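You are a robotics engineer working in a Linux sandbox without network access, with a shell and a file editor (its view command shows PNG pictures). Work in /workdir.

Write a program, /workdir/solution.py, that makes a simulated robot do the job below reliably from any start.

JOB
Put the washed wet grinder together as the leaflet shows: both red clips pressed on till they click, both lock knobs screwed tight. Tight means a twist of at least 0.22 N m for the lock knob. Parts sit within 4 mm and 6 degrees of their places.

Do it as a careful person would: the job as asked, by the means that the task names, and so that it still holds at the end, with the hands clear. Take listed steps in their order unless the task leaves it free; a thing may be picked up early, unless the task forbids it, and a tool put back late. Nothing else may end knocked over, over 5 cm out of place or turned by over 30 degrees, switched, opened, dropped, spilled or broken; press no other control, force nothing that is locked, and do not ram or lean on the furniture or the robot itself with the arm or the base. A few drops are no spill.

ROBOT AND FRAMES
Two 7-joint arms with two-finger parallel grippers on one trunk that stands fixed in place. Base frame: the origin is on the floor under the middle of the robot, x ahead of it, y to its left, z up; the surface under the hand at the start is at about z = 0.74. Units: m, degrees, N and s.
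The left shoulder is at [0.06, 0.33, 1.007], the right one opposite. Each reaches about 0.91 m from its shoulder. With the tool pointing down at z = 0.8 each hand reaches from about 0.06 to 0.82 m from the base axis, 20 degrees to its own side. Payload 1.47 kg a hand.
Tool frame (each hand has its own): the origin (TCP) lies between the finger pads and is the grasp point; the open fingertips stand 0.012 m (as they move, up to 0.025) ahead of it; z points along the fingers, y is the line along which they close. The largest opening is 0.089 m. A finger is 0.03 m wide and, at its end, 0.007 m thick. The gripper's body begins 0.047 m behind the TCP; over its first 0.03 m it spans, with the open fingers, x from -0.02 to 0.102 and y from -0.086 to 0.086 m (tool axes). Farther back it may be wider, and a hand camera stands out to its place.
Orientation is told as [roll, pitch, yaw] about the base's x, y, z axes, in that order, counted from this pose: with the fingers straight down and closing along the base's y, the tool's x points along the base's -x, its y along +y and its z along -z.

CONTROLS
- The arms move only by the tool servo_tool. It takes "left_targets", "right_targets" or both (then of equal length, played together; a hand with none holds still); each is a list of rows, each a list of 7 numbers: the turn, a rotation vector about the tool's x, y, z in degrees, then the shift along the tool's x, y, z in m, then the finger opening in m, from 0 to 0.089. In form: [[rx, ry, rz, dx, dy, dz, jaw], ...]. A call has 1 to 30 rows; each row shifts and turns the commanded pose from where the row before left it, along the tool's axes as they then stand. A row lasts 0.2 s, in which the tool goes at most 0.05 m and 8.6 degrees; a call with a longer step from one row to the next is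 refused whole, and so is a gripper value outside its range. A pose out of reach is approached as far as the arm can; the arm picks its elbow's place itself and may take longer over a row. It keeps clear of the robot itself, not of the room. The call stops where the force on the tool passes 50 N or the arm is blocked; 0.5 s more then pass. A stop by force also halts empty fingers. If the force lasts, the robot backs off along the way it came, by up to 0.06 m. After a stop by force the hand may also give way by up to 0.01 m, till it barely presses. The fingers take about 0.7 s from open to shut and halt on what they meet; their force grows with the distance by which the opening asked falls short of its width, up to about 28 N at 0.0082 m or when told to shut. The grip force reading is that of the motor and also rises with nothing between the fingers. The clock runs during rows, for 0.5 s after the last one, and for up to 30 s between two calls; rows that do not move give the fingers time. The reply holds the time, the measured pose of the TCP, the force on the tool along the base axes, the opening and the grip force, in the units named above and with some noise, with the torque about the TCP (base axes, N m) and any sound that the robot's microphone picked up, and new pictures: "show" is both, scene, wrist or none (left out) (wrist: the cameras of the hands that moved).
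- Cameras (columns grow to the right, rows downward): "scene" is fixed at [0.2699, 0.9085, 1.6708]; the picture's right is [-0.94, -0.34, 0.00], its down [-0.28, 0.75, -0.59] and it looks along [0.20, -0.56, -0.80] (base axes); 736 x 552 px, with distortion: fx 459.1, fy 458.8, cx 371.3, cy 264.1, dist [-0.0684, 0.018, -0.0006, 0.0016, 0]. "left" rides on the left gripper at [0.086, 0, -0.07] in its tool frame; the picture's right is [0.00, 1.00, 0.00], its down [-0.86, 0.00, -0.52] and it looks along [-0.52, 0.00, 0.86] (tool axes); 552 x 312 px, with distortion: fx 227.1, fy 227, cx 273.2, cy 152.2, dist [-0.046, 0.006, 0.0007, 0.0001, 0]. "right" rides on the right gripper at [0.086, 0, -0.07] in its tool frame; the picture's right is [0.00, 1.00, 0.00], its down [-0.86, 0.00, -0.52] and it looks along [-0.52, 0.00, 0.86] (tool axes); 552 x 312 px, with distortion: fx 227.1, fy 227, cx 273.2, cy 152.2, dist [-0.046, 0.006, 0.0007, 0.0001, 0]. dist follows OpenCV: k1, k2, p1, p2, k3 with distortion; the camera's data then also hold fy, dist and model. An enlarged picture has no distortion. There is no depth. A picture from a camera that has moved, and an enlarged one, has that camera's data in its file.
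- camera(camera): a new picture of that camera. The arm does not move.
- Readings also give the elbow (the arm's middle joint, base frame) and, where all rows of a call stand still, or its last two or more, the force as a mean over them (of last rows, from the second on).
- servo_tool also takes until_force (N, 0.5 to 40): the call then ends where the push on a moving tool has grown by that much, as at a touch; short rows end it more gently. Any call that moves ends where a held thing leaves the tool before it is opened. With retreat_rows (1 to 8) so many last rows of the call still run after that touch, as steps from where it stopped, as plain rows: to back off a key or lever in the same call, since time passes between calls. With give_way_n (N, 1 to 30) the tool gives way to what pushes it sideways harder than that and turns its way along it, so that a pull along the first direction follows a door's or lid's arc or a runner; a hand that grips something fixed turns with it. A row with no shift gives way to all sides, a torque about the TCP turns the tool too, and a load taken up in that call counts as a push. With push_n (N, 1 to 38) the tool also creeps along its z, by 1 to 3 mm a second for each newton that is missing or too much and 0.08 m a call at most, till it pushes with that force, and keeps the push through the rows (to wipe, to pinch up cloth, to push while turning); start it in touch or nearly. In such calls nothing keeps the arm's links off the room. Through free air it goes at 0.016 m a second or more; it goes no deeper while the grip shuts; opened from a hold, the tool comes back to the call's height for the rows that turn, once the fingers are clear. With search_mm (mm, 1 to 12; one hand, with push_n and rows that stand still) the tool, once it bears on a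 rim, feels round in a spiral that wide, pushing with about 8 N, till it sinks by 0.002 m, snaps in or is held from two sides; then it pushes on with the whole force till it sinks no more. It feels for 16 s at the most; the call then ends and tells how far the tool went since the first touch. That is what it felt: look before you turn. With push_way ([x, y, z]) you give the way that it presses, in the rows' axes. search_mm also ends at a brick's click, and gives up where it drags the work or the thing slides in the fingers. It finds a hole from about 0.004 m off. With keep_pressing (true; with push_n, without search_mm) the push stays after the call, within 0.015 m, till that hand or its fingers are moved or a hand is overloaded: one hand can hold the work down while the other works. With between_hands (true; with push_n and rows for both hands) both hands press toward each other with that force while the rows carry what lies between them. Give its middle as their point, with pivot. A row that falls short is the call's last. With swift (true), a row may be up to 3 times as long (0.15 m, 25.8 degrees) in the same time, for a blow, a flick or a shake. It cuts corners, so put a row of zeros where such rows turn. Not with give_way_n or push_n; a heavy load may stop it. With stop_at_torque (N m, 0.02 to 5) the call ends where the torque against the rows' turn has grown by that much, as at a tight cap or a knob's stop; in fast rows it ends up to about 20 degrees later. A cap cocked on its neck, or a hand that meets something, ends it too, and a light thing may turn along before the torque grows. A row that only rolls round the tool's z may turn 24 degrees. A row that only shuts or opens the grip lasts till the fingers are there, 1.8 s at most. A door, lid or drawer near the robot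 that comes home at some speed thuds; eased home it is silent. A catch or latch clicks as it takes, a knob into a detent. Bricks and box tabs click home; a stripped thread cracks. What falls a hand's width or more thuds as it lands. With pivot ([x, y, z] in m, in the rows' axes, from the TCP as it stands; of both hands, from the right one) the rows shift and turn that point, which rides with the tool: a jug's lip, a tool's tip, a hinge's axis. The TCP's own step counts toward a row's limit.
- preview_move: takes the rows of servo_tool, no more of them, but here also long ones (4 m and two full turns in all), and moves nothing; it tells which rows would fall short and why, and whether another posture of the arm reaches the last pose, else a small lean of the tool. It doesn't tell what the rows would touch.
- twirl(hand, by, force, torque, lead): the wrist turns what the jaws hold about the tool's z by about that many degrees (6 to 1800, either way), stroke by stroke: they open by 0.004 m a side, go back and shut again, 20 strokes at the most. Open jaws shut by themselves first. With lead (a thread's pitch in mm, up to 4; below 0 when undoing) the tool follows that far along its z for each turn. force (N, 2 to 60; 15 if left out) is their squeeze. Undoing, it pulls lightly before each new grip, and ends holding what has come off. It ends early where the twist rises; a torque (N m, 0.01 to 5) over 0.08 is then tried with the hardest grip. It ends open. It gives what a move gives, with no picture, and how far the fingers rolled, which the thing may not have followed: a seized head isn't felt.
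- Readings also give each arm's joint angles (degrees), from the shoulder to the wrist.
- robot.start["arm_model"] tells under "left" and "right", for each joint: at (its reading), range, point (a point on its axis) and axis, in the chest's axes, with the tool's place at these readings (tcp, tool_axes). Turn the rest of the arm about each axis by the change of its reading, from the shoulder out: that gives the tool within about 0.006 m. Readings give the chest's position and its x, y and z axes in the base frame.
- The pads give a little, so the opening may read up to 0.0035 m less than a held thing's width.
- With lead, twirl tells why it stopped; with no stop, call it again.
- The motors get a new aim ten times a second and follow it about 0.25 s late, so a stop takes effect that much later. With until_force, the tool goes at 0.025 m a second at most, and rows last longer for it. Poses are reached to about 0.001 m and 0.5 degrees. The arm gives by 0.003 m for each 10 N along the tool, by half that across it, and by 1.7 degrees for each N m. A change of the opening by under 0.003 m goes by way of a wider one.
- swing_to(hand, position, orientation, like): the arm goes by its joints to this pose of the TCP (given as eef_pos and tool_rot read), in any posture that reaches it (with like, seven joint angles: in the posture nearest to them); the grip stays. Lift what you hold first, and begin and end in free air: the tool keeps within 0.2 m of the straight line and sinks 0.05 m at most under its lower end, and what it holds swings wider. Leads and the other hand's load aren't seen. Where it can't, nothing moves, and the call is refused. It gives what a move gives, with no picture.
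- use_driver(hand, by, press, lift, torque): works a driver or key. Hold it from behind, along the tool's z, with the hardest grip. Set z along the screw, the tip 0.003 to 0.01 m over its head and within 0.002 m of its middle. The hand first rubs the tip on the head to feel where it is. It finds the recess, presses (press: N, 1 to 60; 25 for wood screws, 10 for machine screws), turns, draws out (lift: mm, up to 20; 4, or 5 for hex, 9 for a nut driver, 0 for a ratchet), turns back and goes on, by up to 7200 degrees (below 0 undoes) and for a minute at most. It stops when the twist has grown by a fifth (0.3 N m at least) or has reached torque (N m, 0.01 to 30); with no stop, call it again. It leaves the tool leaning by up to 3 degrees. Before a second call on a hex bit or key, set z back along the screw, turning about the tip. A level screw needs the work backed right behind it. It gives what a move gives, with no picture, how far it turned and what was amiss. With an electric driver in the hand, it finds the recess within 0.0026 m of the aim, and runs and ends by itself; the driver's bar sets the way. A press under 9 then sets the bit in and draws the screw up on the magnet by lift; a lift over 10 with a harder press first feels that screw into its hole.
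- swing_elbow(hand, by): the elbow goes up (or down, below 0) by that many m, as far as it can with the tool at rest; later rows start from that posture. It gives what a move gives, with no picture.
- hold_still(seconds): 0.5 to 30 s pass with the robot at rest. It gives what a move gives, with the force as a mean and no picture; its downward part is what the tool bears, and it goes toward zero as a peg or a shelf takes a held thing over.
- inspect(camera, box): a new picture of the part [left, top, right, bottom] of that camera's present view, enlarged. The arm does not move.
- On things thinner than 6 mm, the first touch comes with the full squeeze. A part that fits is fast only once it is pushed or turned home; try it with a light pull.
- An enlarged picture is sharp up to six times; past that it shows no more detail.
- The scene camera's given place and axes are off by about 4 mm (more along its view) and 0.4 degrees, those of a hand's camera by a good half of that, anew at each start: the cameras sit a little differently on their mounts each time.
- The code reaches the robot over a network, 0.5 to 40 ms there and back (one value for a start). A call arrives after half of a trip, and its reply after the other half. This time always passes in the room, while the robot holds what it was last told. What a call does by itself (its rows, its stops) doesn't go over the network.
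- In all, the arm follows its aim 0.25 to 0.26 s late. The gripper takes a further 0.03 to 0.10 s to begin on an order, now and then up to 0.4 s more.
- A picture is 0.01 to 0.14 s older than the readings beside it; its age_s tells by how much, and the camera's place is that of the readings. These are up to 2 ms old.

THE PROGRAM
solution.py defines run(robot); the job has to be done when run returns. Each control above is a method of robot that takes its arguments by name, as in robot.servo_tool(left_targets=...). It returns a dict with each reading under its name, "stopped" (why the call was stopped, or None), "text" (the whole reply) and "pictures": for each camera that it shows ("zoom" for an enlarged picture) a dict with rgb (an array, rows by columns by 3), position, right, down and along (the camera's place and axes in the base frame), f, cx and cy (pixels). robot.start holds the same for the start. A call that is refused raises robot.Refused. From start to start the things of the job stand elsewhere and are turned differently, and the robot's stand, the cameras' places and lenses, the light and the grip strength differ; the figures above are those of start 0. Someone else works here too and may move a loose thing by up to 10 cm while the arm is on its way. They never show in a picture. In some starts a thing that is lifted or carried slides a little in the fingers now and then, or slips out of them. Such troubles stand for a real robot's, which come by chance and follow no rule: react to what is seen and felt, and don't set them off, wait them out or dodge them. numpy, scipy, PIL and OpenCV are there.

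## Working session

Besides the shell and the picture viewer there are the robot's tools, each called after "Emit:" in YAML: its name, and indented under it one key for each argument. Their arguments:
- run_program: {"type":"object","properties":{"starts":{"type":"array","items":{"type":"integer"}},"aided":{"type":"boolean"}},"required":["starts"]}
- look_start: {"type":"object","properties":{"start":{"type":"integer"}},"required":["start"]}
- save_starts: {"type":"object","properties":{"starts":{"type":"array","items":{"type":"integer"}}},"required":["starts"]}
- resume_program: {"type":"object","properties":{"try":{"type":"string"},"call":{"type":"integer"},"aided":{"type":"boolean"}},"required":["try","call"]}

Start 0 reads:
clock: 0.0
left_eef_pos: [0.4628, 0.0012, 1.04]
left_tool_rot: [0.0, 0.0, 0.0]
left_contact_force: [0.2, -0.9, 1.0]
left_wrist_torque: [-0.04, -0.01, 0.01]
left_grip_width: 0.0891
left_gripper_force: 0.1
left_joint angles: [24.6, 8.3, 15.9, 95.2, -2.3, 76.8, -139.1]
left_elbow: [0.1414, 0.2788, 1.2885]
right_eef_pos: [0.4703, -0.4353, 1.0415]
right_tool_rot: [0.0, 0.0, 0.0]
right_contact_force: [-0.3, 0.0, -1.0]
right_wrist_torque: [-0.02, 0.02, -0.02]
right_grip_width: 0.0887
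right_gripper_force: 0.1
right_joint angles: [-78.7, -20.9, 55.1, 115.6, 17.4, 77.3, 150.7]
right_elbow: [0.0875, -0.2487, 1.288]
chest position: [-0.0001, -0.0, 1.0068]
chest axes: [[1.0, -0.0002, 0.0], [0.0002, 1.0, 0.0], [0.0, 0.0, 1.0]]
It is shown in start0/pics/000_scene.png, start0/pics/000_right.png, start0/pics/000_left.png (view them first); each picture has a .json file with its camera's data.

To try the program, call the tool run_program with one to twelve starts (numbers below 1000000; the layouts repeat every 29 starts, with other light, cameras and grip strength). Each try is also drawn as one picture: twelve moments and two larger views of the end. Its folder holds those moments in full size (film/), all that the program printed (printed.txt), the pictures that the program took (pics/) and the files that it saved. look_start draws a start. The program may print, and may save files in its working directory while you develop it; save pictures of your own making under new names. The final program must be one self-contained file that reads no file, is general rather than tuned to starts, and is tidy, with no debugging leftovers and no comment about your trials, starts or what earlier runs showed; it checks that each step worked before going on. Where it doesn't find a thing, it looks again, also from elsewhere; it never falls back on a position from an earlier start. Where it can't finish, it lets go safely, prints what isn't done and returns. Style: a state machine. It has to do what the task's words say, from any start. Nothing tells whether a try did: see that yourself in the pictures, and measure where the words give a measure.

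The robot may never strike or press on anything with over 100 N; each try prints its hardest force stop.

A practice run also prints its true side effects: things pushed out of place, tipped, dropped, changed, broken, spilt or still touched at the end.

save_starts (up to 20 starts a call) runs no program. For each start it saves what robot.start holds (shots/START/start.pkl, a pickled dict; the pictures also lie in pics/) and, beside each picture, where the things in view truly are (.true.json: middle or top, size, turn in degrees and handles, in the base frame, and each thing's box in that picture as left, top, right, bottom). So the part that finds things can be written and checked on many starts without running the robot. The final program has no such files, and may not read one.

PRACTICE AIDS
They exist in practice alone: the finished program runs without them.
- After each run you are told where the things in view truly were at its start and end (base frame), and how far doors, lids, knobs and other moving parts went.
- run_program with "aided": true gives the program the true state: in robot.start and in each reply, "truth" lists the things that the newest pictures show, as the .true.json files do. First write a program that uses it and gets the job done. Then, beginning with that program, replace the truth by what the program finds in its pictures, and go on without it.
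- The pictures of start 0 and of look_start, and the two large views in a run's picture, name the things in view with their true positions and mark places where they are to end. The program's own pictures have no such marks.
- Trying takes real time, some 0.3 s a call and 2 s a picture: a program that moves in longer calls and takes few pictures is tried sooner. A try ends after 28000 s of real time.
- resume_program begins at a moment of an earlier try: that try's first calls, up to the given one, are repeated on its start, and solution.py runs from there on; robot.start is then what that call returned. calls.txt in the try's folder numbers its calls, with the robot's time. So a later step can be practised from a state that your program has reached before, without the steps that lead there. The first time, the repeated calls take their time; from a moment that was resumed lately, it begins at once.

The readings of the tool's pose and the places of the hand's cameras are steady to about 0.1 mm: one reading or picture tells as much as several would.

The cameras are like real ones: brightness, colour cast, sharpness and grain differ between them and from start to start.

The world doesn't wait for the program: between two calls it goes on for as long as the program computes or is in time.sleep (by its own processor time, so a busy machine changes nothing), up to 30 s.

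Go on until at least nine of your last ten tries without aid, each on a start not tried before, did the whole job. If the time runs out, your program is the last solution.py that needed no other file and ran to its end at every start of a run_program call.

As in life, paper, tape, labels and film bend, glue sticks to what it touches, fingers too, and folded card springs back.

```bash
cd /workdir; ls -laR . | head -50; nproc; free -g; python3 -c "import cv2, scipy, numpy; print(cv2.__version__, scipy.__version__, numpy.__version__)"; for f in start0/pics/*.json; do echo $f; cat $f; echo; done
```

```text
.:
total 16
drwxr-xr-x  4 agent agent 4096 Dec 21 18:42 .
drwxr-xr-x 22 root  root  4096 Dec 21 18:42 ..
drwxr-xr-x  2 agent agent 4096 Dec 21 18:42 pics
drwxr-xr-x  3 agent agent 4096 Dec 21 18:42 start0

./pics:
total 8
drwxr-xr-x 2 agent agent 4096 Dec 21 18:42 .
drwxr-xr-x 4 agent agent 4096 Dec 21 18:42 ..

./start0:
total 12
drwxr-xr-x 3 agent agent 4096 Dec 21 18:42 .
drwxr-xr-x 4 agent agent 4096 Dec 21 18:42 ..
drwxr-xr-x 2 agent agent 4096 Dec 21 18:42 pics

./start0/pics:
total 940
drwxr-xr-x 2 agent agent   4096 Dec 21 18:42 .
drwxr-xr-x 3 agent agent   4096 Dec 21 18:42 ..
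-rw-r--r-- 1 agent agent    272 Jan  1  1970 000_left.json
-rw-r--r-- 1 agent agent 228739 Jan  1  1970 000_left.png
-rw-r--r-- 1 agent agent    271 Jan  1  1970 000_right.json
-rw-r--r-- 1 agent agent 202161 Jan  1  1970 000_right.png
-rw-r--r-- 1 agent agent    276 Jan  1  1970 000_scene.json
-rw-r--r-- 1 agent agent 507544 Jan  1  1970 000_scene.png
2
               total        used        free      shared  buff/cache   available
Mem:               3           0           3           0           0           3
Swap:              0           0           0
4.12.0 1.16.1 2.3.5
start0/pics/000_left.json
{"position": [0.3775, 0.0017, 1.1101], "right": [0.0001, 1.0, -0.0005], "down": [0.8558, 0.0002, 0.5173], "along": [0.5173, -0.0005, -0.8558], "f": 227.1, "cx": 273.2, "cy": 152.2, "fy": 227.0, "dist": [-0.046, 0.006, 0.0007, 0.0001, 0], "model": "radial", "age_s": 0.117}
start0/pics/000_right.json
{"position": [0.3847, -0.4351, 1.1127], "right": [0.0002, 1.0, -0.0006], "down": [0.856, 0.0002, 0.5169], "along": [0.5169, -0.0006, -0.856], "f": 227.1, "cx": 273.2, "cy": 152.2, "fy": 227.0, "dist": [-0.046, 0.006, 0.0007, 0.0001, 0], "model": "radial", "age_s": 0.108}
start0/pics/000_scene.json
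{"position": [0.2699, 0.9085, 1.6708], "right": [-0.9388, -0.3445, 0.0], "down": [-0.2769, 0.7546, -0.5949], "along": [0.2049, -0.5585, -0.8038], "f": 459.1, "cx": 371.3, "cy": 264.1, "fy": 458.8, "dist": [-0.0684, 0.018, -0.0006, 0.0016, 0], "model": "radial", "age_s": 0.11}
```

View /workdir/start0/pics/000_scene.png

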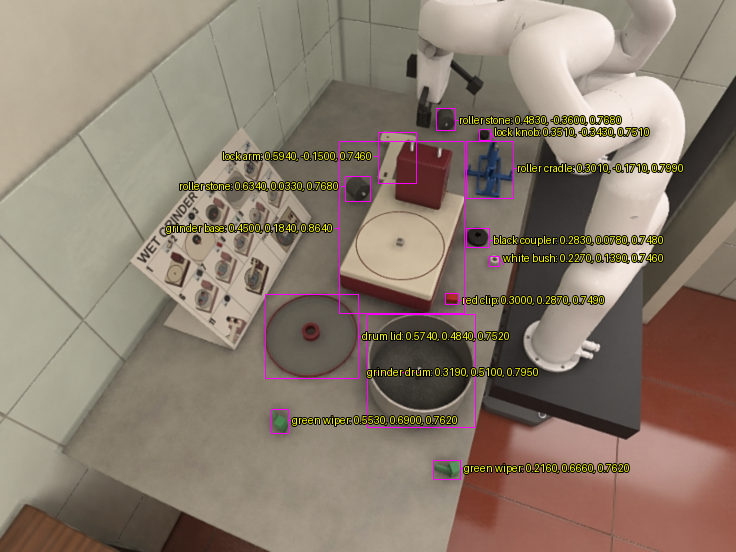

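View /workdir/start0/pics/000_right.png

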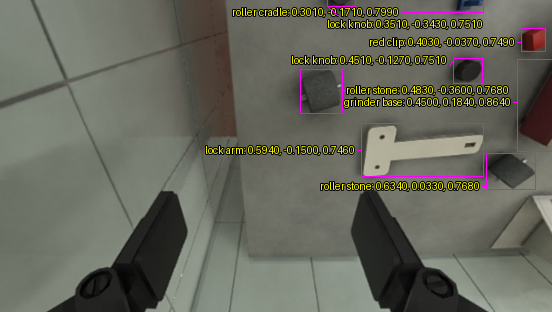

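View /workdir/start0/pics/000_left.png

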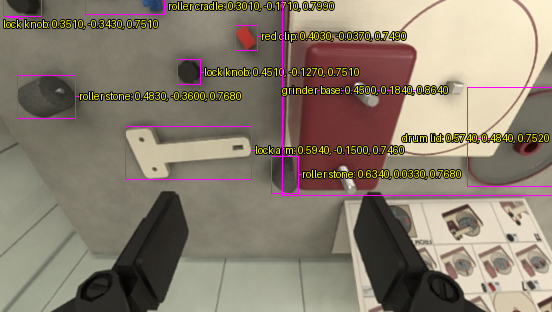

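Emit:
save_starts:
  starts: [0,1,2,3,4,5,6,7,8,9,10,11,12,13,14]

```text
shots/0: start.pkl, pics/000_scene.true.json, pics/000_right.true.json, pics/000_left.true.json
shots/1: start.pkl, pics/000_scene.true.json, pics/000_right.true.json, pics/000_left.true.json
shots/2: start.pkl, pics/000_scene.true.json, pics/000_right.true.json, pics/000_left.true.json
shots/3: start.pkl, pics/000_scene.true.json, pics/000_right.true.json, pics/000_left.true.json
shots/4: start.pkl, pics/000_scene.true.json, pics/000_right.true.json, pics/000_left.true.json
shots/5: start.pkl, pics/000_scene.true.json, pics/000_right.true.json, pics/000_left.true.json
shots/6: start.pkl, pics/000_scene.true.json, pics/000_right.true.json, pics/000_left.true.json
shots/7: start.pkl, pics/000_scene.true.json, pics/000_right.true.json, pics/000_left.true.json
shots/8: start.pkl, pics/000_scene.true.json, pics/000_right.true.json, pics/000_left.true.json
shots/9: start.pkl, pics/000_scene.true.json, pics/000_right.true.json, pics/000_left.true.json
shots/10: start.pkl, pics/000_scene.true.json, pics/000_right.true.json, pics/000_left.true.json
shots/11: start.pkl, pics/000_scene.true.json, pics/000_right.true.json, pics/000_left.true.json
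shots/12: start.pkl, pics/000_scene.true.json, pics/000_right.true.json, pics/000_left.true.json
shots/13: start.pkl, pics/000_scene.true.json, pics/000_right.true.json, pics/000_left.true.json
shots/14: start.pkl, pics/000_scene.true.json, pics/000_right.true.json, pics/000_left.true.json
```

```bash
cd /workdir; cat > solution.py <<'EOF'
import numpy as np, pickle
def run(robot):
    s = robot.start
    print({k:(v if k not in('pictures',) else None) for k,v in s.items()})
    r = robot.inspect(camera="scene", box=[120,120,320,360])
    print(r['text'])
    print({k:(v if k!='rgb' else v.shape) for k,v in r['pictures']['zoom'].items()})
    r = robot.inspect(camera="scene", box=[330,100,520,320])
    r = robot.inspect(camera="scene", box=[260,280,490,490])
    r = robot.inspect(camera="left", box=[340,190,552,312])
EOF
```

```text
(no output)
```

Emit:
run_program:
  starts: [0]
  aided: true

```text
start 0: the program ran to its end; ended at 0 s after 4 calls; force stops 0; side effects: none; picture: runs/002_start0/film.png
truly, at the start (base frame, m): black coupler middle [0.283, 0.078, 0.748], turned -94.0 degrees; grinder drum middle [0.319, 0.51, 0.795], turned -96.0 degrees; white bush middle [0.227, 0.139, 0.746], turned -31.0 degrees; roller cradle middle [0.301, -0.171, 0.799], turned -81.0 degrees; roller stone middle [0.634, 0.033, 0.768], turned 146.0 degrees; green wiper middle [0.216, 0.666, 0.762], turned -53.0 degrees; roller stone middle [0.483, -0.36, 0.768], turned -71.0 degrees; green wiper middle [0.553, 0.69, 0.762], turned -95.0 degrees; drum lid middle [0.574, 0.484, 0.752], turned -179.0 degrees; lock arm middle [0.594, -0.15, 0.746], turned -84.0 degrees; red clip middle [0.3, 0.287, 0.749], turned -77.0 degrees; red clip middle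 [0.403, -0.037, 0.749], turned -56.0 degrees; lock knob middle [0.351, -0.343, 0.751], turned 172.0 degrees; lock knob middle [0.451, -0.127, 0.751], turned -144.0 degrees; grinder base middle [0.45, 0.184, 0.864], turned -90.0 degrees
truly, at the end (base frame, m): black coupler middle [0.283, 0.078, 0.748], turned -94.0 degrees; grinder drum middle [0.319, 0.51, 0.795], turned -96.0 degrees; white bush middle [0.227, 0.139, 0.746], turned -31.0 degrees; roller cradle middle [0.301, -0.171, 0.799], turned -81.0 degrees; roller stone middle [0.634, 0.033, 0.768], turned 146.0 degrees; green wiper middle [0.216, 0.666, 0.762], turned -53.0 degrees; roller stone middle [0.483, -0.36, 0.768], turned -71.0 degrees; green wiper middle [0.553, 0.69, 0.762], turned -95.0 degrees; drum lid middle [0.574, 0.484, 0.752], turned -179.0 degrees; lock arm middle [0.594, -0.15, 0.746], turned -84.0 degrees; red clip middle [0.3, 0.287, 0.749], turned -77.0 degrees; red clip middle [0.403, -0.037, 0.749], turned -56.0 degrees; lock knob middle [0.351, -0.343, 0.751], turned 172.0 degrees; lock knob middle [0.451, -0.127, 0.751], turned -144.0 degrees; grinder base middle [0.45, 0.184, 0.864], turned -90.0 degrees
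}, {'name': 'red clip', 'centre': [0.3, 0.287, 0.749], 'size': [0.017, 0.027, 0.018], 'yaw': -77.0, 'tilt': 0, 'foot_top_z': [0.74, 0.758]}, {'name': 'red clip', 'centre': [0.403, -0.037, 0.749], 'size': [0.017, 0.027, 0.018], 'yaw': -56.0, 'tilt': 0, 'foot_top_z': [0.74, 0.758]}, {'name': 'lock knob', 'centre': [0.351, -0.343, 0.751], 'size': [0.033, 0.033, 0.022], 'yaw': 172.0, 'tilt': 0, 'foot_top_z': [0.74, 0.762]}, {'name': 'lock knob', 'centre': [0.451, -0.127, 0.751], 'size': [0.033, 0.033, 0.022], 'yaw': -144.0, 'tilt': 0, 'foot_top_z': [0.74, 0.762]}, {'name': 'grinder base', 'centre': [0.45, 0.184, 0.864], 'size': [0.332, 0.224, 0.248], 'yaw': -90.0, 'tilt': 0, 'foot_top_z': [0.74, 0.988]}], 'pictures': None, 'arm_model': {'left': {'at': [24.62, 8.32, 15.92, 95.19, -2.33, 76.82, -139.1], 'range': [[-175.0, 175.0], [-116.0, 118.0], [-175.0, 175.0], [-3.0, 181.0], [-175.0, 175.0], [-95.0, 178.0], [-175.0, 175.0]], 'point': [[0.06, 0.33, 0.0], [0.06, 0.33, 0.0], [0.0985, 0.3123, 0.2899], [0.1379, 0.2784, 0.2826], [0.4054, 0.0509, 0.2799], [0.4054, 0.0509, 0.2799], [0.4628, 0.0011, 0.1829]], 'axis': [[0.0, 0.0, -1.0], [0.4166, 0.9091, 0.0], [-0.1315, 0.0603, -0.9895], [0.6474, 0.7611, -0.0397], [-0.7358, 0.6377, 0.228], [0.6549, 0.7557, 0.0], [0.0, 0.0, 1.0]], 'slides': [False, False, False, False, False, False, False], 'tcp': [0.4628, 0.0011, 0.0331], 'tool_axes': [[-1.0, 0.0002, 0.0], [0.0002, 1.0, 0.0], [0.0, 0.0, -1.0]]}, 'right': {'at': [-78.69, -20.89, 55.14, 115.59, 17.45, 77.3, 150.66], 'range': [[-175.0, 175.0], [-116.0, 118.0], [-175.0, 175.0], [-3.0, 181.0], [-175.0, 175.0], [-95.0, 178.0], [-175.0, 175.0]], 'point': [[0.06, -0.33, 0.0], [0.06, -0.33, 0.0], [0.0395, -0.2276, 0.2737], [0.0873, -0.2466, 0.2844], [0.404, -0.3981, 0.2813], [0.404, -0.3981, 0.2813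], [0.4703, -0.4353, 0.1843]], 'axis': [[0.0, 0.0, 1.0], [0.9806, 0.1961, 0.0], [-0.0699, 0.3496, 0.9343], [0.4102, 0.8638, -0.2926], [0.8503, -0.4782, -0.2197], [0.4901, 0.8716, -0.0001], [0.0, -0.0001, -1.0]], 'slides': [False, False, False, False, False, False, False], 'tcp': [0.4703, -0.4354, 0.0345], 'tool_axes': [[-1.0, 0.0001, 0.0], [0.0001, 1.0, -0.0001], [0.0, -0.0001, -1.0]]}}}
2.23 times; it has an f, cx and cy of its own
{'position': array([0.2699, 0.9085, 1.6708]), 'right': array([-0.9388, -0.3445,  0.    ]), 'down': array([-0.2769,  0.7546, -0.5949]), 'along': array([ 0.2049, -0.5585, -0.8038]), 'f': 1024.6, 'cx': 713.8, 'cy': 330.5, 'age_s': 0.103, 'rgb': (550, 736, 3)}
```

```bash
cd /workdir; ls -R runs/002_start0 shots/0; cat shots/0/pics/000_scene.true.json; echo; head -c 3000 runs/002_start0/printed.txt; cat runs/002_start0/calls.txt
```

```text
runs/002_start0:
calls.txt
film
film.png
pics
printed.txt
solution.py

runs/002_start0/film:
00_0s.png
01_0s.png
02_0s.png
03_0s.png
04_0s.png
05_0s.png
06_0s.png
07_0s.png
08_0s.png
09_0s.png
10_0s.png
11_0s.png

runs/002_start0/pics:
000_left.json
000_left.png
000_right.json
000_right.png
000_scene.json
000_scene.png
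001_zoom.json
001_zoom.png
002_zoom.json
002_zoom.png
003_zoom.json
003_zoom.png
004_zoom.json
004_zoom.png

shots/0:
pics
start.pkl

shots/0/pics:
000_left.json
000_left.png
000_left.true.json
000_right.json
000_right.png
000_right.true.json
000_scene.json
000_scene.png
000_scene.true.json
{"time_s": 0.0, "things": [{"name": "black coupler", "centre": [0.283, 0.078, 0.748], "size": [0.056, 0.056, 0.016], "yaw": -94.0, "tilt": 0, "foot_top_z": [0.74, 0.756], "box": [466, 228, 489, 247]}, {"name": "grinder drum", "centre": [0.319, 0.51, 0.795], "size": [0.204, 0.204, 0.11], "yaw": -96.0, "tilt": 0, "foot_top_z": [0.74, 0.85], "box": [367, 314, 475, 427]}, {"name": "white bush", "centre": [0.227, 0.139, 0.746], "size": [0.022, 0.022, 0.012], "yaw": -31.0, "tilt": 0, "foot_top_z": [0.74, 0.752], "box": [489, 256, 499, 266]}, {"name": "roller cradle", "centre": [0.301, -0.171, 0.799], "size": [0.17, 0.136, 0.118], "yaw": -81.0, "tilt": 0, "foot_top_z": [0.74, 0.858], "box": [466, 141, 513, 198]}, {"name": "roller stone", "centre": [0.634, 0.033, 0.768], "size": [0.064, 0.056, 0.056], "yaw": 146.0, "tilt": 0, "foot_top_z": [0.74, 0.796], "box": [345, 176, 370, 201]}, {"name": "green wiper", "centre": [0.216, 0.666, 0.762], "size": [0.026, 0.04, 0.044], "yaw": -53.0, "tilt": 0, "foot_top_z": [0.74, 0.784], "box": [433, 460, 460, 479]}, {"name": "roller stone", "centre": [0.483, -0.36, 0.768], "size": [0.064, 0.056, 0.056], "yaw": -71.0, "tilt": 0, "foot_top_z": [0.74, 0.796], "box": [436, 108, 455, 130]}, {"name": "green wiper", "centre": [0.553, 0.69, 0.762], "size": [0.026, 0.04, 0.044], "yaw": -95.0, "tilt": 0, "foot_top_z": [0.74, 0.784], "box": [271, 409, 288, 433]}, {"name": "drum lid", "centre": [0.574, 0.484, 0.752], "size": [0.208, 0.208, 0.024], "yaw": -179.0, "tilt":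 0, "foot_top_z": [0.74, 0.764], "box": [265, 294, 358, 378]}, {"name": "lock arm", "centre": [0.594, -0.15, 0.746], "size": [0.219, 0.106, 0.013], "yaw": -84.0, "tilt": 0, "foot_top_z": [0.74, 0.753], "box": [378, 132, 416, 183]}, {"name": "red clip", "centre": [0.3, 0.287, 0.749], "size": [0.017, 0.027, 0.018], "yaw": -77.0, "tilt": 0, "foot_top_z": [0.74, 0.758], "box": [445, 293, 458, 304]}, {"name": "red clip", "centre": [0.403, -0.037, 0.749], "size": [0.017, 0.027, 0.018], "yaw": -56.0, "tilt": 0, "foot_top_z": [0.74, 0.758]}, {"name": "lock knob", "centre": [0.351, -0.343, 0.751], "size": [0.033, 0.033, 0.022], "yaw": 172.0, "tilt": 0, "foot_top_z": [0.74, 0.762], "box": [479, 129, 490, 140]}, {"name": "lock knob", "centre": [0.451, -0.127, 0.751], "size": [0.033, 0.033, 0.022], "yaw": -144.0, "tilt": 0, "foot_top_z": [0.74, 0.762]}, {"name": "grinder base", "centre": [0.45, 0.184, 0.864], "size": [0.332, 0.224, 0.248], "yaw": -90.0, "tilt": 0, "foot_top_z": [0.74, 0.988], "box": [339, 141, 464, 313]}]}
{'stopped': None, 'text': 'clock: 0.0\nleft_eef_pos: [0.4628, 0.0012, 1.04]\nleft_tool_rot: [0.0, 0.0, 0.0]\nleft_contact_force: [0.2, -0.9, 1.0]\nleft_wrist_torque: [-0.04, -0.01, 0.01]\nleft_grip_width: 0.0891\nleft_gripper_force: 0.1\nleft_joint angles: [24.6, 8.3, 15.9, 95.2, -2.3, 76.8, -139.1]\nleft_elbow: [0.1414, 0.2788, 1.2885]\nright_eef_pos: [0.4703, -0.4353, 1.0415]\nright_tool_rot: [0.0, 0.0, 0.0]\nright_contact_force: [-0.3, 0.0, -1.0]\nright_wrist_torque: [-0.02, 0.02, -0.02]\nright_grip_width: 0.0887\nright_gripper_force: 0.1\nright_joint angles: [-78.7, -20.9, 55.1, 115.6, 17.4, 77.3, 150.7]\nright_elbow: [0.0875, -0.2487, 1.288]\nchest position: [-0.0001, -0.0, 1.0068]\nchest axes: [[1.0, -0.0002, 0.0], [0.0002, 1.0, 0.0], [0.0, 0.0, 1.0]]', 'clock':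 0.0, 'left_eef_pos': [0.4628, 0.0012, 1.04], 'left_tool_rot': [0.0, 0.0, 0.0], 'left_contact_force': [0.2, -0.9, 1.0], 'left_wrist_torque': [-0.04, -0.01, 0.01], 'left_grip_width': 0.0891, 'left_gripper_force': 0.1, 'left_joint angles': [24.6, 8.3, 15.9, 95.2, -2.3, 76.8, -139.1], 'left_elbow': [0.1414, 0.2788, 1.2885], 'right_eef_pos': [0.4703, -0.4353, 1.0415], 'right_tool_rot': [0.0, 0.0, 0.0], 'right_contact_force': [-0.3, 0.0, -1.0], 'right_wrist_torque': [-0.02, 0.02, -0.02], 'right_grip_width': 0.0887, 'right_gripper_force': 0.1, 'right_joint angles': [-78.7, -20.9, 55.1, 115.6, 17.4, 77.3, 150.7], 'right_elbow': [0.0875, -0.2487, 1.288], 'chest position': [-0.0001, -0.0, 1.0068], 'chest axes': [[1.0, -0.0002, 0.0], [0.0002, 1.0, 0.0], [0.0, 0.0, 1.0]], 'truth': [{'name': 'black coupler', 'centre': [0.283, 0.078, 0.748], 'size': [0.056, 0.056, 0.016], 'yaw': -94.0, 'tilt': 0, 'foot_top_z': [0.74, 0.756]}, {'name': 'grinder drum', 'centre': [0.319, 0.51, 0.795], 'size': [0.204, 0.204, 0.11], 'yaw': -96.0, 'tilt': 0, 'foot_top_z': [0.74, 0.85]}, {'name': 'white bush', 'centre': [0.227, 0.139, 0.746], 'size': [0.022, 0.022, 0.012], 'yaw': -31.0, 'tilt': 0, 'foot_top_z': [0.74, 0.752]}, {'name': 'roller cradle', 'centre': [0.301, -0.171, 0.799], 'size': [0.17, 0.136, 0.118], 'yaw': -81.0, 'tilt': 0, 'foot_top_z': [0.74, 0.858]}, {'name': 'roller stone', 'centre': [0.634, 0.033, 0.768], 'size': [0.064, 0.056, 0.056], 'yaw': 146.0, 'tilt': 0, 'foot_top_z': [0.74, 0.796]}, {'name': 'green wiper', 'centre': [0.216, 0.666, 0.762], 'size': [0.026, 0.04, 0.044], 'yaw': -53.0, 'tilt': 0, 'foot_top_z': [0.74, 0.784]}, {'name': 'roller stone', 'centre': [0.483, -0.36, 0.768], 'size': [0.064, 0.056, 0.056], 'yaw': -71.0, 'tilt': 0, 'foot_top_z': [0.74, 0.796]}, {'name': 'green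 wiper', 'centre': [0.553, 0.69, 0.762], 'size': [0.026, 0.04, 0.044], 'yaw': -95.0, 'tilt': 0, 'foot_top_z': [0.74, 0.784]}, {'name': 'drum lid', 'centre': [0.574, 0.484, 0.752], 'size': [0.208, 0.208, 0.024], 'yaw': -179.0, 'tilt': 0, 'foot_top_z': [0.74, 0.764]}, {'name': 'lock arm', 'centre': [0.594, -0.15, 0.746], 'size': [0.219, 0.106, 0.013], 'yaw': -84.0, 'tilt': 0, 'foot_top_z': [0.74, 0.753]}, {'name': 'red c1 0.1 s inspect
2 0.1 s inspect
3 0.1 s inspect
4 0.2 s inspect
```

View /workdir/runs/002_start0/film.png

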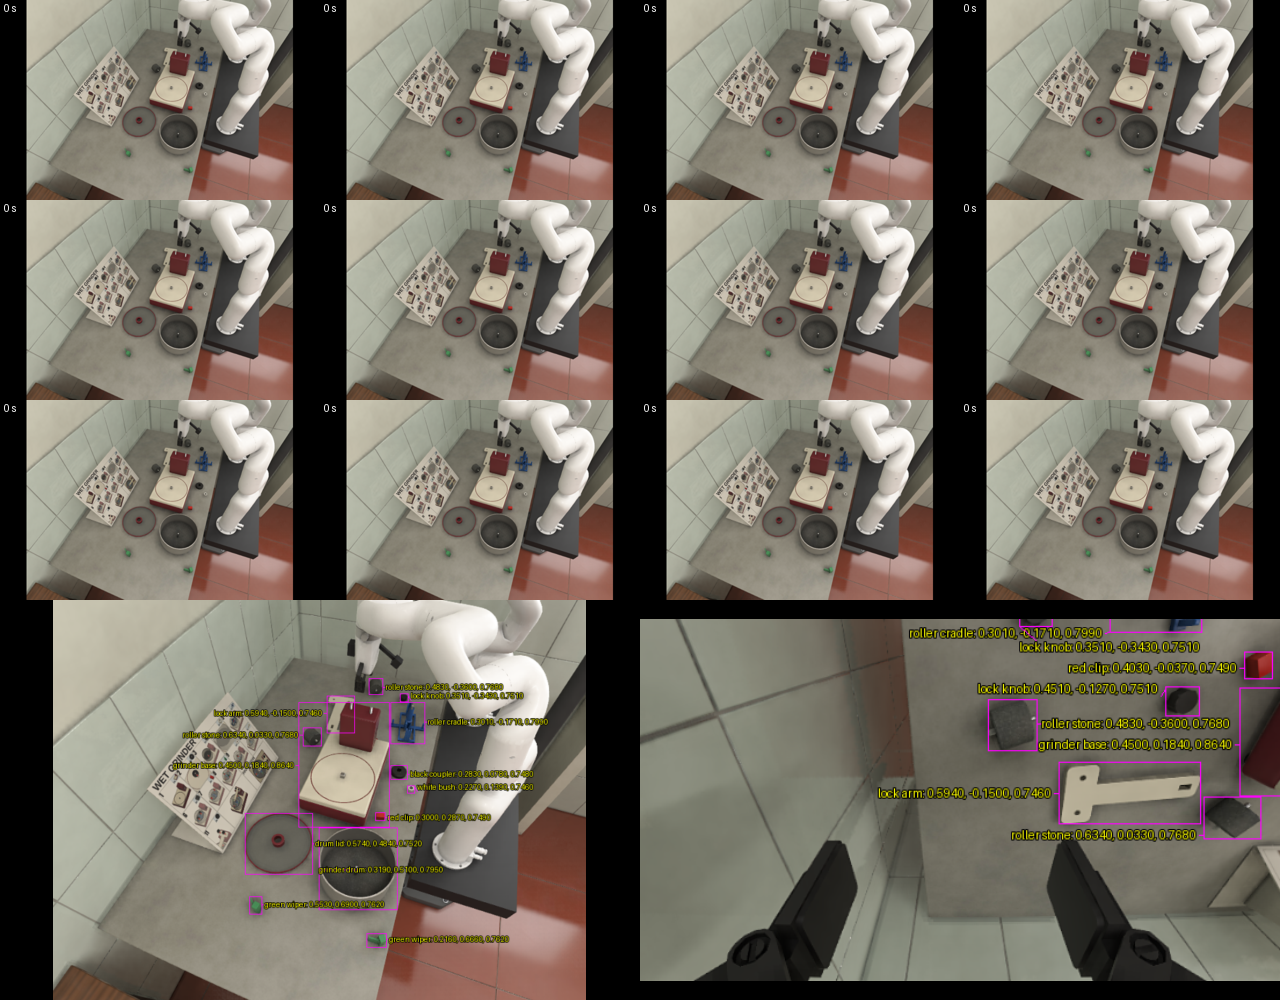

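View /workdir/runs/002_start0/pics/001_zoom.png

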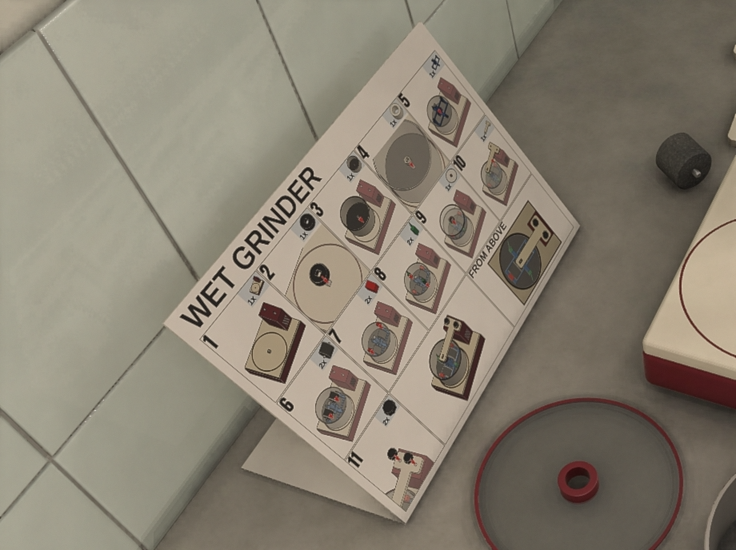

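View /workdir/runs/002_start0/pics/002_zoom.png

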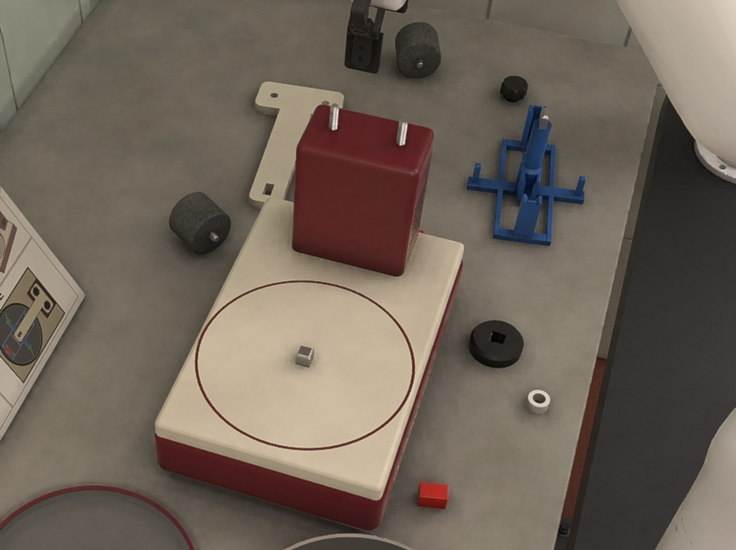

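View /workdir/runs/002_start0/pics/003_zoom.png

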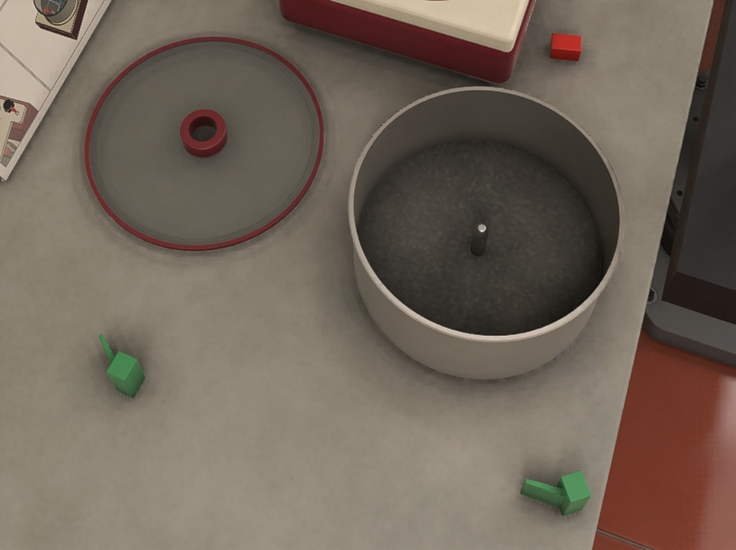

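```bash
cd /workdir; python3 -c "
from PIL import Image
ims=[Image.open(f'shots/{i}/pics/000_scene.png').crop((100,40,600,552)) for i in range(1,13)]
W,H=ims[0].size
m=Image.new('RGB',(W*4,H*3))
for k,i in enumerate(ims): m.paste(i,((k%4)*W,(k//4)*H))
m.save('pics/m.png')
"
```

```text
(no output)
```

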